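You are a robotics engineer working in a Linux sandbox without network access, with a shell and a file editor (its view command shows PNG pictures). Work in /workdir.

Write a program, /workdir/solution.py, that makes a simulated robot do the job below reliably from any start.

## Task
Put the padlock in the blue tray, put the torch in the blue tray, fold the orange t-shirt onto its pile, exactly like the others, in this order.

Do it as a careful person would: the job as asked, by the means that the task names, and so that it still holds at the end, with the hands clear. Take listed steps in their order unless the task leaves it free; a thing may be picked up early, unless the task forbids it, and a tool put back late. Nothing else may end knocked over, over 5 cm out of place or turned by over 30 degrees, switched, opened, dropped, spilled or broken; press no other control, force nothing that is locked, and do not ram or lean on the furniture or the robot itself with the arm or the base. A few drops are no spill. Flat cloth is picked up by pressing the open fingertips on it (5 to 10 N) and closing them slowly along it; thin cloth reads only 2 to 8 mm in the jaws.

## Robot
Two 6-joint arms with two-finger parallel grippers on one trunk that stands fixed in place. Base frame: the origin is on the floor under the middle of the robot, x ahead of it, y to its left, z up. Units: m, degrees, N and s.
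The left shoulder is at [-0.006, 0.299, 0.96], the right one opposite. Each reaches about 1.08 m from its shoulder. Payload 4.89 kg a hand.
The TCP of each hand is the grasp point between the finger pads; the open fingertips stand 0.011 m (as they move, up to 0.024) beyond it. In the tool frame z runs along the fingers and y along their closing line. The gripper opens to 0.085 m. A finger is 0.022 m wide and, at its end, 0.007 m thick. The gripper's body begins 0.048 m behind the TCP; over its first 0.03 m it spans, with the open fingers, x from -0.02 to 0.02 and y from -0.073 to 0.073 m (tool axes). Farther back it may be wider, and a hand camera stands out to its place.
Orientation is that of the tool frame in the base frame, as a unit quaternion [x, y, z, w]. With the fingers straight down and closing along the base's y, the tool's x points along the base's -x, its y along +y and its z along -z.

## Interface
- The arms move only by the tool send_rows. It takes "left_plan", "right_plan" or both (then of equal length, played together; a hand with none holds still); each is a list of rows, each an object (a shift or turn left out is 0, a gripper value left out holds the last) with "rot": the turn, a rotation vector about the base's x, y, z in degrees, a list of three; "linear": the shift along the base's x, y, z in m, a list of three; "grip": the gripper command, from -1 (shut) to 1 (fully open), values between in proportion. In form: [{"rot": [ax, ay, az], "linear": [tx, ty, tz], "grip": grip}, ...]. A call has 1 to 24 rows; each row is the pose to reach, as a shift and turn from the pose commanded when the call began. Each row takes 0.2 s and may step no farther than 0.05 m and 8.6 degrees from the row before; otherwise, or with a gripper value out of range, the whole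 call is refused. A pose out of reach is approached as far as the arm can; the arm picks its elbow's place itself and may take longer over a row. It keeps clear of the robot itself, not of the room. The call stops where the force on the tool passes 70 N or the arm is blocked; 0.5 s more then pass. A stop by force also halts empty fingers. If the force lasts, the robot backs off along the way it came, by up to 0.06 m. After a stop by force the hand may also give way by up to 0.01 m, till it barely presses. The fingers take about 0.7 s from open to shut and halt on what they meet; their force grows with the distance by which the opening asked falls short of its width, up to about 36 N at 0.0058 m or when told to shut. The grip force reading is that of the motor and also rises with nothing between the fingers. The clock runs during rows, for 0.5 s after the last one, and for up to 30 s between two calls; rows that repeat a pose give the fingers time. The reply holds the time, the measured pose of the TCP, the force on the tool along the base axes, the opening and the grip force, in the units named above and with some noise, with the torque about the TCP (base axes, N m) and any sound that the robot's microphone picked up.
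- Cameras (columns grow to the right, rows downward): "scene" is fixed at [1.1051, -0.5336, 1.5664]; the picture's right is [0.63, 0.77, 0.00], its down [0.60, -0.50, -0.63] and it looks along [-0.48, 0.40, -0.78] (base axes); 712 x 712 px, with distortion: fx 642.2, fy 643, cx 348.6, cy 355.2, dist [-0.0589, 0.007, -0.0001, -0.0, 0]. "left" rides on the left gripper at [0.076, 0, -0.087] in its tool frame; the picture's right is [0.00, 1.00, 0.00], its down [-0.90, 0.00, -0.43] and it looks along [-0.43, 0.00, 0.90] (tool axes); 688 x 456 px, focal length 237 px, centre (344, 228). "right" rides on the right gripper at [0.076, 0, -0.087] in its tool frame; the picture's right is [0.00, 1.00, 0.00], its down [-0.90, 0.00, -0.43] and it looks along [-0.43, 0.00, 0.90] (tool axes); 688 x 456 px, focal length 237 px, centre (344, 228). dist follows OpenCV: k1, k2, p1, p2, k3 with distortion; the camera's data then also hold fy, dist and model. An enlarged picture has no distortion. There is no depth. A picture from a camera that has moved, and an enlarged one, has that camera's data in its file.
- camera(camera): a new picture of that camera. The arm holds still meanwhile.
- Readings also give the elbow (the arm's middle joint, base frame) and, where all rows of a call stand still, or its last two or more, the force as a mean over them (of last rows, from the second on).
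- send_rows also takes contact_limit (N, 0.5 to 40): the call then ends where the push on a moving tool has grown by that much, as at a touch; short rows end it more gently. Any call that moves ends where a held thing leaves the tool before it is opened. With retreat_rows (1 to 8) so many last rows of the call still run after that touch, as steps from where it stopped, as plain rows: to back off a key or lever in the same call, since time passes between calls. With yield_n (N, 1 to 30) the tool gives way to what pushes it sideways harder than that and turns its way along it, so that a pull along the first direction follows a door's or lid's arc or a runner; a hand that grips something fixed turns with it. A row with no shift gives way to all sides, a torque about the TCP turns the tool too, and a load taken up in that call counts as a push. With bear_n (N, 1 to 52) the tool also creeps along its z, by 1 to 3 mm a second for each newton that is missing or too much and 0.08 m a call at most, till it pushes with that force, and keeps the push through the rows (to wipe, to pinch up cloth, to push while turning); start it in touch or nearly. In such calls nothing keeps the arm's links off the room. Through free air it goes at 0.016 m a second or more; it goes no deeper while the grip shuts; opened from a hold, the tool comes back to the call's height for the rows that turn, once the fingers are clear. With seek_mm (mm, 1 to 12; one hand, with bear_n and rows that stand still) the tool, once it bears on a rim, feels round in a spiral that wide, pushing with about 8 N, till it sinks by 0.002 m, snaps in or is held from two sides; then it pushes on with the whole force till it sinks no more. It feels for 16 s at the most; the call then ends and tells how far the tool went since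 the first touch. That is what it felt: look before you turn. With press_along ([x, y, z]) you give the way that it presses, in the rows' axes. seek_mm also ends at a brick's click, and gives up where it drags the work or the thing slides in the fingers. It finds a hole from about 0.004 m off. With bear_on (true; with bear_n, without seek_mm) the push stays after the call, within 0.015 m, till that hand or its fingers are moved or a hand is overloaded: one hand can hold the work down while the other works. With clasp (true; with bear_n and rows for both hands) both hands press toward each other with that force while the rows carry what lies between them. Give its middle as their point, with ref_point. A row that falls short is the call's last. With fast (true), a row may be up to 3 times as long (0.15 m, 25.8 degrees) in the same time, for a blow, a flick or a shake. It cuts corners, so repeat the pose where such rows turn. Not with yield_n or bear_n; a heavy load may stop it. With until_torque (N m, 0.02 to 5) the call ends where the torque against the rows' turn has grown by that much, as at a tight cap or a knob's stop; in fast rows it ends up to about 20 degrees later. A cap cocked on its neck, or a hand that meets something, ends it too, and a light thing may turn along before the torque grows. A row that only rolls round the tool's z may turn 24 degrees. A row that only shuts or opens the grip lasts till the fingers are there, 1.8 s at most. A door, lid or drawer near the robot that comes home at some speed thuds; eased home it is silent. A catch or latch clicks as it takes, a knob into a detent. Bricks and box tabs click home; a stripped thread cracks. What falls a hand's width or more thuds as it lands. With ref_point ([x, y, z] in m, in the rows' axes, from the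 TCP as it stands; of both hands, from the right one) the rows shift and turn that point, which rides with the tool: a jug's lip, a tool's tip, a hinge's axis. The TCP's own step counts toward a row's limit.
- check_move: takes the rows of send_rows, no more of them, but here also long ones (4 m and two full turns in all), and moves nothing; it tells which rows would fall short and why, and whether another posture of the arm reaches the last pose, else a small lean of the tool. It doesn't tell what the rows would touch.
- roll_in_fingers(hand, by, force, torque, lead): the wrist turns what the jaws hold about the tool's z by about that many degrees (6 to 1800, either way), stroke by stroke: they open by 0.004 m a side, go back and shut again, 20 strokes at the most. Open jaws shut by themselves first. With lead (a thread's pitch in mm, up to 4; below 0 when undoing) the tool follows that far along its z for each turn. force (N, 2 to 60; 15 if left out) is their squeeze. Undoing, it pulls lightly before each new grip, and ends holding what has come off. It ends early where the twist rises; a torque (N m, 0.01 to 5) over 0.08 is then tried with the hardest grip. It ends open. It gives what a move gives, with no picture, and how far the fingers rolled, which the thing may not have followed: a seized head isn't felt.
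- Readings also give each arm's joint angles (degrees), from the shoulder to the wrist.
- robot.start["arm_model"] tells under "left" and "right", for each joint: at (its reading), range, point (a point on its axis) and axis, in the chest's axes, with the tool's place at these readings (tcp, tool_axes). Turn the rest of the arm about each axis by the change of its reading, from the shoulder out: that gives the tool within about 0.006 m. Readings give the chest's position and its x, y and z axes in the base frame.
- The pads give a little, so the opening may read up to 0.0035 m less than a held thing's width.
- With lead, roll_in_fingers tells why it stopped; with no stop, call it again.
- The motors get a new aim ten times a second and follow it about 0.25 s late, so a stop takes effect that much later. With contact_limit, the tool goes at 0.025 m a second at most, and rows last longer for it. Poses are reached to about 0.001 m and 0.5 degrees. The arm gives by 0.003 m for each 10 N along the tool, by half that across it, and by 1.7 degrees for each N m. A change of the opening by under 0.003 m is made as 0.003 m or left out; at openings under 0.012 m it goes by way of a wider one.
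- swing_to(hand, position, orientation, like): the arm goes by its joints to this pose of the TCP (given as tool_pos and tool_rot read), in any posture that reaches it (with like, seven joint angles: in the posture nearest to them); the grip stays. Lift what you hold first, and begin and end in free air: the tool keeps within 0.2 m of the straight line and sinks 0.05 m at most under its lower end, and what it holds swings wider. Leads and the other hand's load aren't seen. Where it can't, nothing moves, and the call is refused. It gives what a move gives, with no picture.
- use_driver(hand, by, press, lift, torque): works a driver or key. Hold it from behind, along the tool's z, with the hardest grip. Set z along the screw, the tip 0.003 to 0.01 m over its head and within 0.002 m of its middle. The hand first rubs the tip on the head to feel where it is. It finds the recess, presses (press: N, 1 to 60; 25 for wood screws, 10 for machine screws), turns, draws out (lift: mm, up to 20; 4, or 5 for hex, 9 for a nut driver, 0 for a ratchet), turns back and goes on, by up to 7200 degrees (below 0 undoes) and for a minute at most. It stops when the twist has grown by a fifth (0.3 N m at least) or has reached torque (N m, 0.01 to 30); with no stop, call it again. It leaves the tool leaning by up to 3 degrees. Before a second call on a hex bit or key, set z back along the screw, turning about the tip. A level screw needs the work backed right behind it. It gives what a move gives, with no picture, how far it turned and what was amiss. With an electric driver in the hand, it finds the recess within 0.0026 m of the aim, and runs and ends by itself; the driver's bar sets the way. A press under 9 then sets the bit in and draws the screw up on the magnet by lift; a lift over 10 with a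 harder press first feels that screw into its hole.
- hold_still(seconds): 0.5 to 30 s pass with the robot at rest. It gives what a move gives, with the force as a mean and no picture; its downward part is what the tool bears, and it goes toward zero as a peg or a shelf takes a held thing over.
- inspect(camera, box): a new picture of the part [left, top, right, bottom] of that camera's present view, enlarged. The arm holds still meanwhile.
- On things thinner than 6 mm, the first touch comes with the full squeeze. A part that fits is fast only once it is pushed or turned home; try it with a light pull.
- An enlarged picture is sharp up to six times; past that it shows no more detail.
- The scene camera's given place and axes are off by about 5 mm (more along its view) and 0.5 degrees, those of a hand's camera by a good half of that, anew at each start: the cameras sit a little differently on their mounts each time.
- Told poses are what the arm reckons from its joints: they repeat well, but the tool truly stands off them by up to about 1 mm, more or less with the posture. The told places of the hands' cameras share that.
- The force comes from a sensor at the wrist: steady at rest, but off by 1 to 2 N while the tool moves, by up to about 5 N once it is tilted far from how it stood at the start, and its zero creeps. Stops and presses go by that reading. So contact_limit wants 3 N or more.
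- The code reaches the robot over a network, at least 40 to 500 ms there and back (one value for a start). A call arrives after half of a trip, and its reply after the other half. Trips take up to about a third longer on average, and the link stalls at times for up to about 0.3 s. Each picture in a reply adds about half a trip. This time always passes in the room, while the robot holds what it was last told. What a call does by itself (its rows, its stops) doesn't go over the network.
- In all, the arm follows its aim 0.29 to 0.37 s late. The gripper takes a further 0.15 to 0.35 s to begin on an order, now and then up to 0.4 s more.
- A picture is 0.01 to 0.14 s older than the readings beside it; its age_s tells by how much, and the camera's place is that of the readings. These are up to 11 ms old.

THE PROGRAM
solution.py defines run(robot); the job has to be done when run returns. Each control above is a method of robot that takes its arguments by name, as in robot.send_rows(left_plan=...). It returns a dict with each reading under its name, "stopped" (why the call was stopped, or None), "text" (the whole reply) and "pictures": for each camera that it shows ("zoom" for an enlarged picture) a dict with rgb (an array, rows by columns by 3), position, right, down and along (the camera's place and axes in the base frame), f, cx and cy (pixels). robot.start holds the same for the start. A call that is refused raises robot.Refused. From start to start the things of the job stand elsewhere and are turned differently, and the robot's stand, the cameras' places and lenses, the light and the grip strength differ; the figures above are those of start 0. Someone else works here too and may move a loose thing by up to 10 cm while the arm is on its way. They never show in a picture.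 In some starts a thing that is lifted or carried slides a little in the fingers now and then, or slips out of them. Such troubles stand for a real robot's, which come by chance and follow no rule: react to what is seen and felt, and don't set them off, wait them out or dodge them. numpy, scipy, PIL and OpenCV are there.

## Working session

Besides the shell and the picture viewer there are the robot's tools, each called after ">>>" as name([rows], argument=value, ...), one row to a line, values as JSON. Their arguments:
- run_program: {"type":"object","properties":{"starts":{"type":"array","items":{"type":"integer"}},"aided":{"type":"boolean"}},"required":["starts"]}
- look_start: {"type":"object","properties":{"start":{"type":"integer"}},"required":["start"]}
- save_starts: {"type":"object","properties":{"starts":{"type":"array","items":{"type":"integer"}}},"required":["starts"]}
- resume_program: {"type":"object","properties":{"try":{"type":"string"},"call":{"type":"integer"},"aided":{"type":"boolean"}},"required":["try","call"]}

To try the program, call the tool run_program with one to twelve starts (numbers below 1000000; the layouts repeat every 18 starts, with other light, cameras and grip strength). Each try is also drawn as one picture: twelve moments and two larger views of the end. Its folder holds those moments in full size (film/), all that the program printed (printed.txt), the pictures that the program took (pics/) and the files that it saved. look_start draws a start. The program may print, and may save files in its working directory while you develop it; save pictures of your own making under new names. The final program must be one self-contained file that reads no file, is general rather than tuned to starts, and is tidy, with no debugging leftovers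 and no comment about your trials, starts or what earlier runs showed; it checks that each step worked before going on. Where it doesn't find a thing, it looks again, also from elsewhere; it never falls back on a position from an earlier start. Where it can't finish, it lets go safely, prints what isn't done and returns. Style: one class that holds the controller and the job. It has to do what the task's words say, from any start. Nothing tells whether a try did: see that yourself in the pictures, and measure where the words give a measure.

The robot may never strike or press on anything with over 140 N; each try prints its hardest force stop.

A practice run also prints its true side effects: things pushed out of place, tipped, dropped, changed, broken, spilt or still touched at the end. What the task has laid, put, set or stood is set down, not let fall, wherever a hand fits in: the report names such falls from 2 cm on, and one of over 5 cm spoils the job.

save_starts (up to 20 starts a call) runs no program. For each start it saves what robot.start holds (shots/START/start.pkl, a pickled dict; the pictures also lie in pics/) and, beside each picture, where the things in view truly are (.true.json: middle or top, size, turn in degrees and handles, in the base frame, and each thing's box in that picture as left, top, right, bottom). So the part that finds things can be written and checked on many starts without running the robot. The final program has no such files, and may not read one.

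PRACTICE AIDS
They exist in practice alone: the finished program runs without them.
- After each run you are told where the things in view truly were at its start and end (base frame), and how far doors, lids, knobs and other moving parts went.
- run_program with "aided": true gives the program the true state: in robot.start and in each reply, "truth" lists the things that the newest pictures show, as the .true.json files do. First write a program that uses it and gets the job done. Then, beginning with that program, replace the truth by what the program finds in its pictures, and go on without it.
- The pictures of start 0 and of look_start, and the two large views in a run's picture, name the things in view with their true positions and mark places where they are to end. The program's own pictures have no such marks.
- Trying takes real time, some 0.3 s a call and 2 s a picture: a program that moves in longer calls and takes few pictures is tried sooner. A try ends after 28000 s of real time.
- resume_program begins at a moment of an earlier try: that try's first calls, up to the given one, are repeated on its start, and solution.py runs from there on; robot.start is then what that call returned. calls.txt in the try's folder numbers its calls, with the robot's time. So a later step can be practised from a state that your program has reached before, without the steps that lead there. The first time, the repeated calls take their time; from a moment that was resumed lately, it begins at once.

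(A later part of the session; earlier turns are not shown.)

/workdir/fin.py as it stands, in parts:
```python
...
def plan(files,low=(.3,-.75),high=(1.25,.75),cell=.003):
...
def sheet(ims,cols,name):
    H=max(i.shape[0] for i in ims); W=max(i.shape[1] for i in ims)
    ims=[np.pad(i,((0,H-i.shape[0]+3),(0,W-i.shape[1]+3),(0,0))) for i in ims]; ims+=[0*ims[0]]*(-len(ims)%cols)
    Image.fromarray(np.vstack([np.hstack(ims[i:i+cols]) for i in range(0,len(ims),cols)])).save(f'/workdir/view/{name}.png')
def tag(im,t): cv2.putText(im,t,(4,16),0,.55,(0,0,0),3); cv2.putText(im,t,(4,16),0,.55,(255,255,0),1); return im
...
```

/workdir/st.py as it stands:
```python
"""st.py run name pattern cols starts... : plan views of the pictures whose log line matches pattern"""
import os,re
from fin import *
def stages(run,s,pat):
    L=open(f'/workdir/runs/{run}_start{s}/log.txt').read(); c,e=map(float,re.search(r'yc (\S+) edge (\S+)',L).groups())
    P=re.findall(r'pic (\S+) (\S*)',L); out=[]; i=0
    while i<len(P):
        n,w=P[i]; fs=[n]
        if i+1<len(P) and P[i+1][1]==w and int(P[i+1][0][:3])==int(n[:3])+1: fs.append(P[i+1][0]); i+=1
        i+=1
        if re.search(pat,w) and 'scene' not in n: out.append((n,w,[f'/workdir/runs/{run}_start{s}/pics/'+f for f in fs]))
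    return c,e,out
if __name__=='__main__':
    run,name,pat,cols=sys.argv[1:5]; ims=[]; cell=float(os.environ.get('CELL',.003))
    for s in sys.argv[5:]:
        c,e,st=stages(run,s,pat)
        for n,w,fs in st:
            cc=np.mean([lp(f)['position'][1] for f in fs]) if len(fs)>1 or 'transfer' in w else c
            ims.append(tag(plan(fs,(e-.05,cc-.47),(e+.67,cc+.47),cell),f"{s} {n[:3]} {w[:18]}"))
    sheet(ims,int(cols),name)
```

View /workdir/view/a.png

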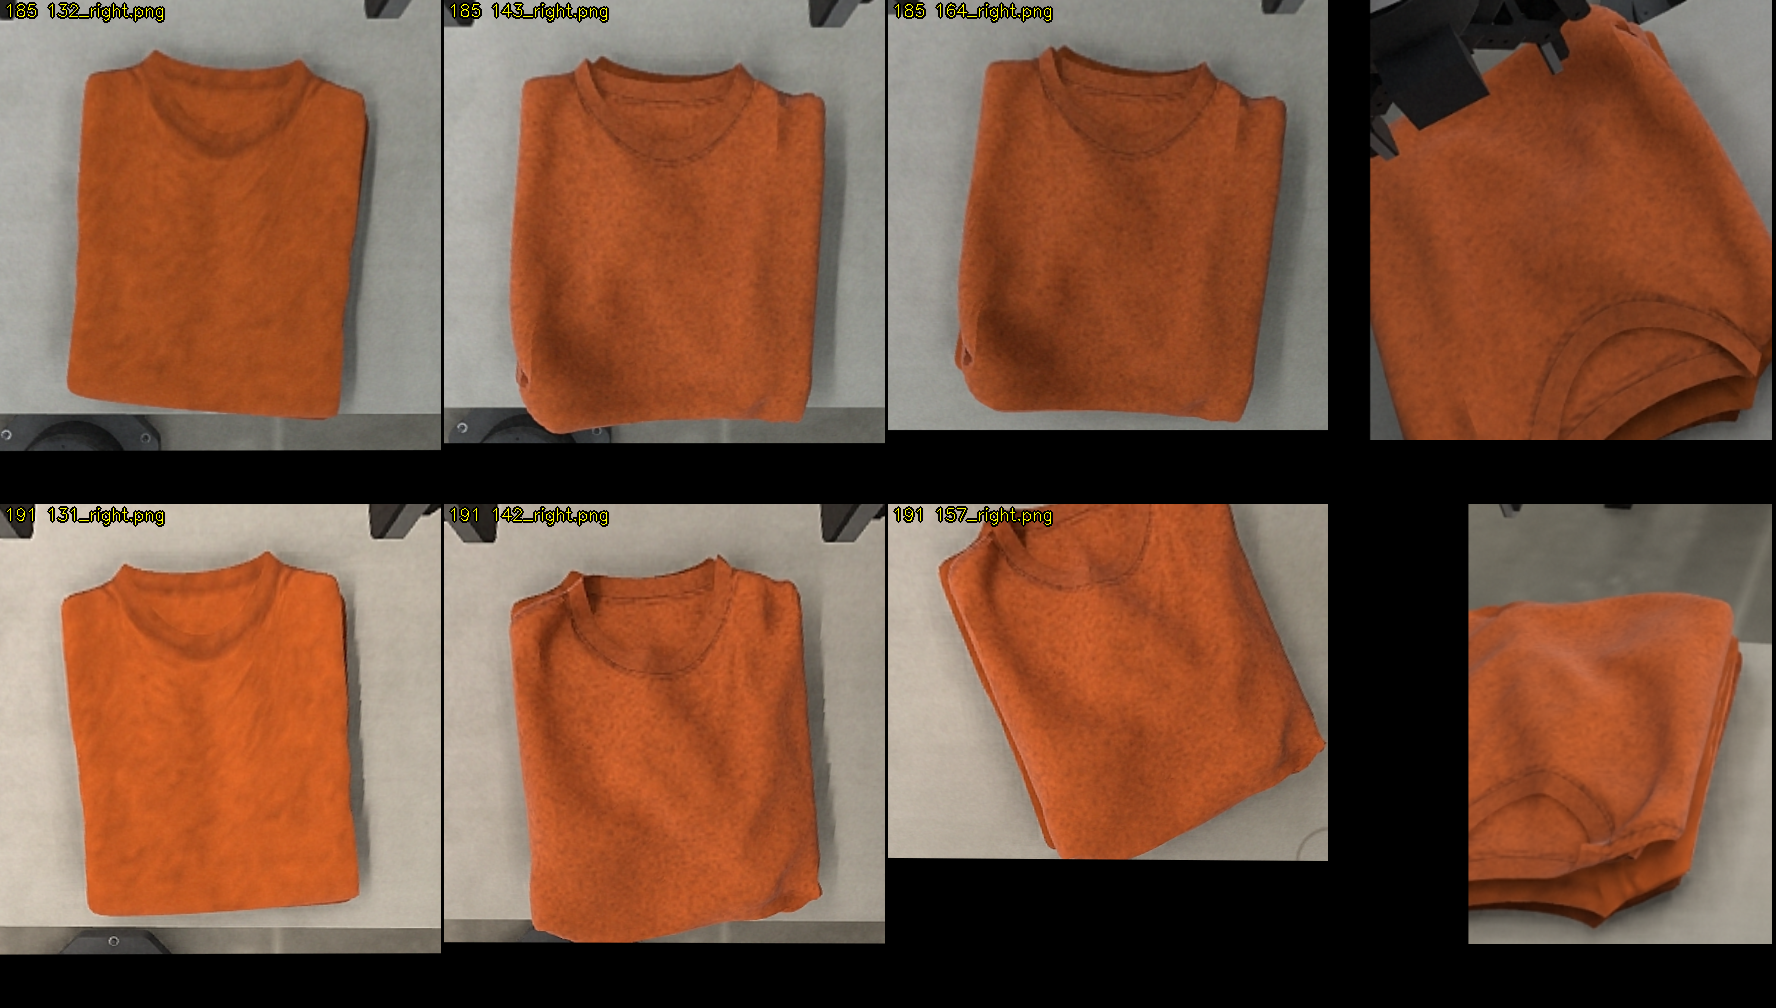

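```bash
cd /workdir && sed -i "s/cc=np.mean(\[lp(f)\['position'\]\[1\] for f in fs\]) if len(fs)>1 or 'transfer' in w else c/cc=c/; s/{w\[:18\]}/{w.split('<')[0].replace('take_','')}/" st.py && CELL=.004 python3 st.py 012 a 'take_next|take_side|look_down<spread' 7 180 181 183 184 185 188 189
```

```text
(no output)
```

View /workdir/view/a.png

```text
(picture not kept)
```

```bash
cd /workdir && CELL=.004 python3 st.py 012 b 'take_next|take_side|look_down<spread' 7 191 192 194 195 197
```

```text
(no output)
```

View /workdir/view/b.png

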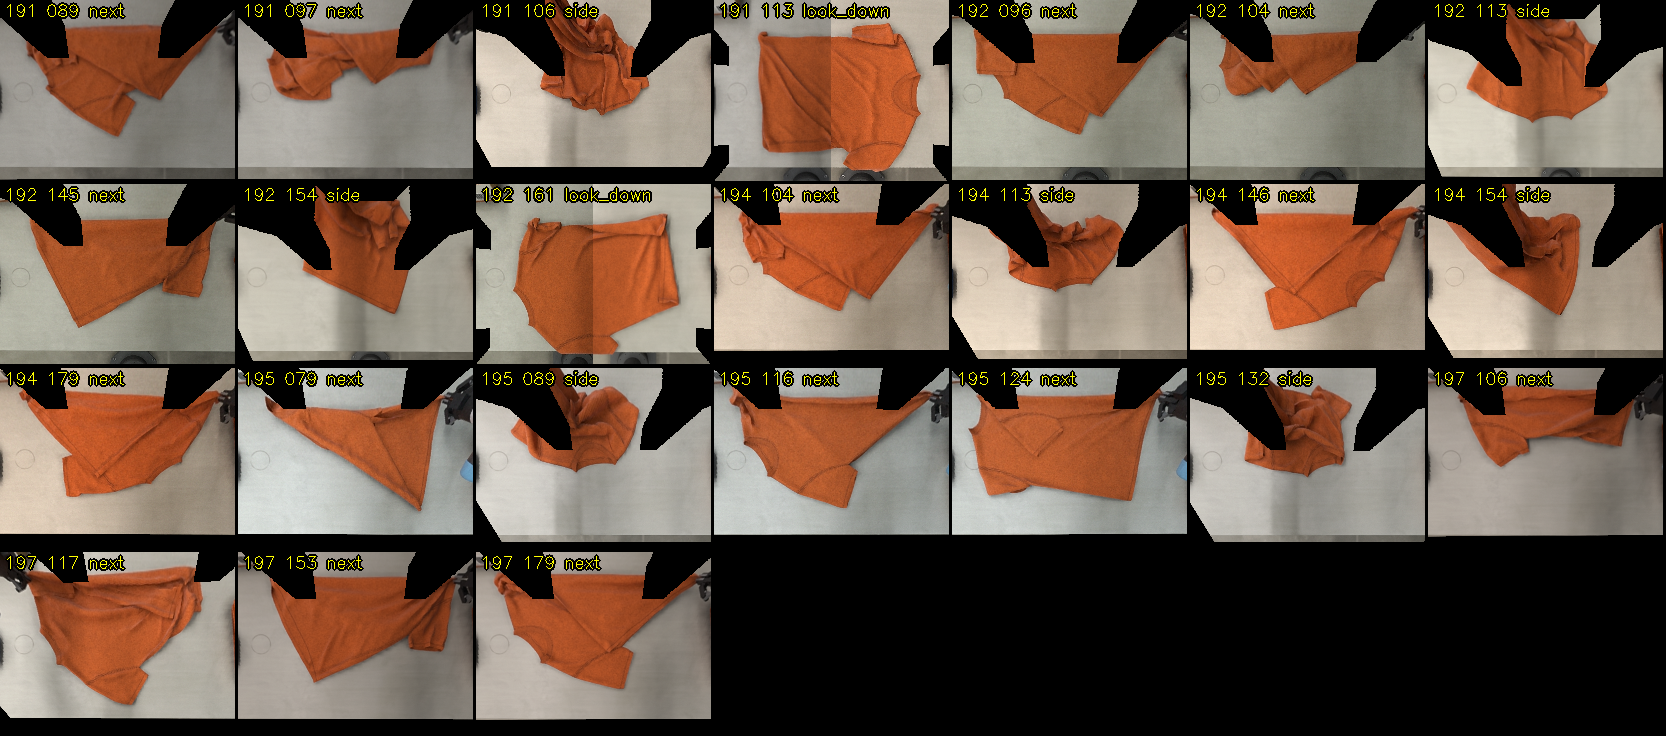

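```bash
cd /workdir && for s in 189 197; do grep -B4 -m1 'shirt slipped' runs/012_start$s/log.txt | cut -c1-190; done; grep -B2 -m1 'pinch missed' runs/012_start183/log.txt | cut -c1-190; grep HALF runs/012_start183/log.txt; grep -h -E '^\[.*stretch' runs/012_start*/log.txt | python3 -c "
import sys,re,numpy as np
for l in sys.stdin:
    a=re.findall(r'\| . (\[.*?\]) F(\[.*?\]) w(\S+)',l); p=[np.array(eval(x[0])) for x in a]
    print('%s %.2f F%.0f'%(l.split('<')[1][5:9],np.linalg.norm(p[0]-p[1]),max(abs(eval(x[1])[1]) for x in a)),end='; ')
"
python3 - <<'E'
from fin import *
ims=[]
for s in (180,189,197,195):
    d=f'runs/012_start{s}/pics/'; ims.append(tag(plan([d+'002_left.png',d+'003_right.png'],(.35,-1.6),(1.4,1.0),.0065),str(s)))
sheet(ims,4,'a')
E
```

```text
   pic 088_left.png take_next<take_hem<spread [[1.065, -0.283, 0.794], [0.736, -0.074, 0.753], [0.846, 0.464, 0.747], [0.814, 0.184, 0.741]] [1.088, 0.441, 0.746] 0.54
[  934] t=117.7 pinch<take_next<take_hem n=13 | l [0.796, 0.02, 0.767] F[0.4, -0.5, 6.4] w3.6
[ 1013] t=120.5 haul<haul_pair<take_next n=11 | l [0.582, 0.4, 1.284] F[-0.3, -0.5, -0.4] w3.6 | r [0.589, -0.213, 1.29] F[-0.2, 0.1, 0.2] w0.0
     !! ['stopped in row 10 (right hand): the held thing left the tool; the commanded pose is now the measured one']
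SETBACK the shirt slipped out of the jaws
[ 1428] t=167.2 pinch<take_next<take_hem n=13 | r [0.82, 0.054, 0.766] F[-0.2, -0.5, 4.0] w6.0
[ 1536] t=170.2 haul<haul_pair<take_next n=11 | l [0.581, 0.488, 1.301] F[0.1, -7.5, -0.3] w6.4 | r [0.58, -0.127, 1.297] F[0.4, 8.1, -0.7] w4.0
[ 1583] t=171.9 stretch<take_next<take_hem n=3 | l [0.583, 0.52, 1.3] F[0.8, -0.2, 0.4] w0.0 | r [0.581, -0.16, 1.297] F[0.1, -0.6, -1.5] w4.0
     !! ['stopped in row 1 (left hand): the held thing left the tool; the commanded pose is now the measured one']
SETBACK the shirt slipped out of the jaws
   pic 148_right.png look_at_pile<move_pile<fold_onto_pile [[0.872, -0.034, 0.742], [0.516, 0.044, 0.742], [0.443, 0.08, 0.738], [0.854, 0.028, 0.758]] [0.705, -0.058, 0.742] 0.42
[ 2442] t=233.8 pinch<take_fold_line<fold_onto_pile n=14 | l [0.522, 0.248, 0.769] F[-1.5, 0.3, 10.2] w7.0 | r [0.528, -0.034, 0.766] F[0.4, 0.1, 0.2] w0.0
SETBACK a pinch missed the shirt
HALF {'middle': array([ 0.68034353, -0.07075   ]), 'yaw': np.float64(-88.8915995034671), 'contrast': 0.018416890874505043} 0.3575406085381422 True
next 0.66 F3; next 0.74 F2; next 0.73 F3; next 0.72 F2; next 0.65 F2; next 0.76 F3; side 0.46 F3; side 0.57 F4; next 0.81 F3; next 0.70 F3; next 0.78 F3; side 0.31 F2; next 0.77 F3; next 0.68 F2; side 0.46 F3; side 0.61 F3; next 0.82 F4; side 0.44 F3; next 0.74 F2; side 0.42 F2; side 0.57 F2; next 0.79 F2; next 0.69 F2; next 0.76 F2; side 0.31 F2; next 0.66 F3; side 0.36 F2; side 0.57 F3; next 0.76 F3; next 0.67 F4; next 0.78 F4; next 0.70 F3; next 0.76 F3; next 0.74 F3; next 0.71 F2; side 0.35 F2; side 0.56 F5; next 0.79 F2; next 0.75 F2; next 0.67 F2; side 0.39 F3; side 0.57 F4; next 0.75 F3; next 0.66 F3; side 0.41 F3; next 0.74 F3; side 0.30 F3; side 0.56 F5; next 0.75 F2; side 0.39 F2; next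 0.80 F3; side 0.28 F2; next 0.76 F3; next 0.67 F2; side 0.45 F3; next 0.75 F2; next 0.68 F2; side 0.43 F3; next 0.72 F2; next 0.65 F3; next 0.65 F4; next 0.68 F1; next 0.74 F2; next 0.77 F2; next 0.66 F2; 
```

View /workdir/view/a.png

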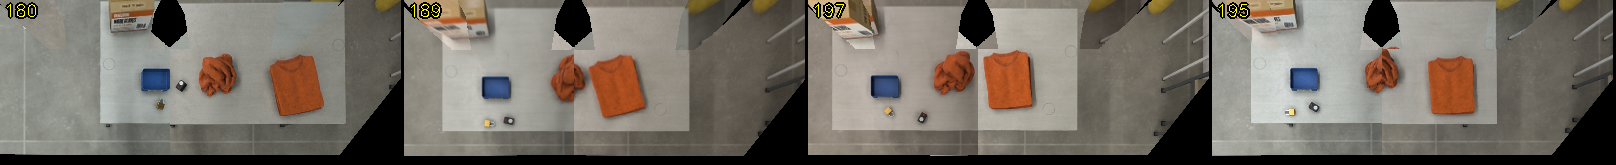

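```bash
cd /workdir; ls; wc -l core.py dev.py solution.py; cat solution.py; cat dev.py
```

```text
__pycache__
core.py
core_007.py
core_008.py
core_011.py
dev.py
dry.py
ev.py
exp007.py
exp008.py
fake.py
fin.py
fz.py
geo.py
lib.py
m.py
mont.py
mont2.py
pics
runs
shots
solution.py
st.py
start0
t1.py
t2.py
t3.py
t4.py
top.py
tv.py
view
z.py
 1224 core.py
   36 dev.py
   29 solution.py
 1289 total
import sys; sys.path.insert(0,'/workdir')
from dev import *
class X(Dev,Job):
    def rigid(x):
        pics=x.survey(); x.pile=find_pile(pics['right'],(0.4,-1.25),(1.25,0.2),0.005); left=pics['left']; pics=list(pics.values())
        for name,end in (('padlock',1),('torch',-1)):
            for k in range(6):
                try: x.put_in_tray(name,end,pics if k==0 else ()); break
                except Setback as e: x.say('SETBACK',e)
        x.end=find_left_end(left,x.edge,x.tray)
    def note_half(x,v,n,l): x.say('HALF',n,l,covers(v,n,.07,.31,.34))
    def note_hang(x): x.picture('scene')
    def send(x,**k):
        if time.time()-x.t0>3700: raise TimeoutError
        return super().send(**k)
    def cloth(x):
        for k in range(3):
            x.make_room(); x.say('yc',x.centre,'edge',x.edge,x.low,x.high)
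            try: x.fold_onto_pile(); break
            except Setback as e: x.say('SETBACK',e); print(e); x.picture('scene'); x.put_down()
        x.say('LAID',x.pile); x.picture('scene')
        x.travel(right=x.viewpoint('right',x.pile['middle'],.33),rest=1); x.picture('right')
        x.put_back(True); x.travel(left=x.park('left'))
def run(robot):
    x=X(robot); x.rigid()
    try: x.cloth()
    except Setback as e: x.say('SETBACK',e); print(e); x.picture('scene')
    except TimeoutError: print('timeout')
    except Exception: x.say(traceback.format_exc()); print(traceback.format_exc())
import sys, os, re, time, traceback, pickle
from core import *
import core
class Dev:
    """mixin: logging to log.txt, truth"""
    def __init__(s, robot):
        s.t0=time.time(); s.f=open('log.txt','w'); s.truth={}; s.npic=0
        m=re.search(r'start(\d+)',os.getcwd()); s.no=int(m.group(1)) if m else -1
        s.note(robot.start)
        for name in ('camera','inspect'):
            pass
        super().__init__(robot)
    def say(s,*a): print(*a,file=s.f,flush=True)
    def note(s,o):
        for t in o.get('truth') or []: s.truth[t['name']]=t
    def where(s):
        return '<'.join([f.name for f in traceback.extract_stack()[:-2] if f.name not in('send','play','move','travel','run','<module>','grip','picture') and ('core' in f.filename or 'solution' in f.filename)][::-1][:3])
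    def send(s,**plan):
        r=super().send(**plan); o=s.now; s.note(o)
        hs=[h for h in HANDS if h+'_plan' in plan]
        s.say(f"[{time.time()-s.t0:5.0f}] t={o['time_s']} {s.where()} n={len(plan[hs[0]+'_plan'])}"+''.join(f" | {h[0]} {np.round(s.position(h),3).tolist()} F{np.round(s.force(h),1).tolist()} w{s.opening(h)*1000:.1f}" for h in hs))
        extra=[l for l in o['text'].split('\n') if not re.match(r'(time_s|left_|right_|chest|(left|right) joints allow|stops so far)',l)]
        if extra: s.say('     !!',extra)
        return r
    def picture(s,c):
        cam=s.robot.camera
        class R:
            def camera(_,camera):
                o=cam(camera=camera); s.note(o); return o
        rb=s.robot; s.robot=R()
        try: p=super().picture(c)
        finally: s.robot=rb
        t=s.truth.get('orange t-shirt'); s.npic+=1
        last=sorted(f for f in os.listdir('pics') if f.endswith('.png'))[-1]
        s.say('   pic',last,s.where(),*([t.get('own_corners'),t.get('neck'),t.get('lies_open')] if t else []))
        return p
```

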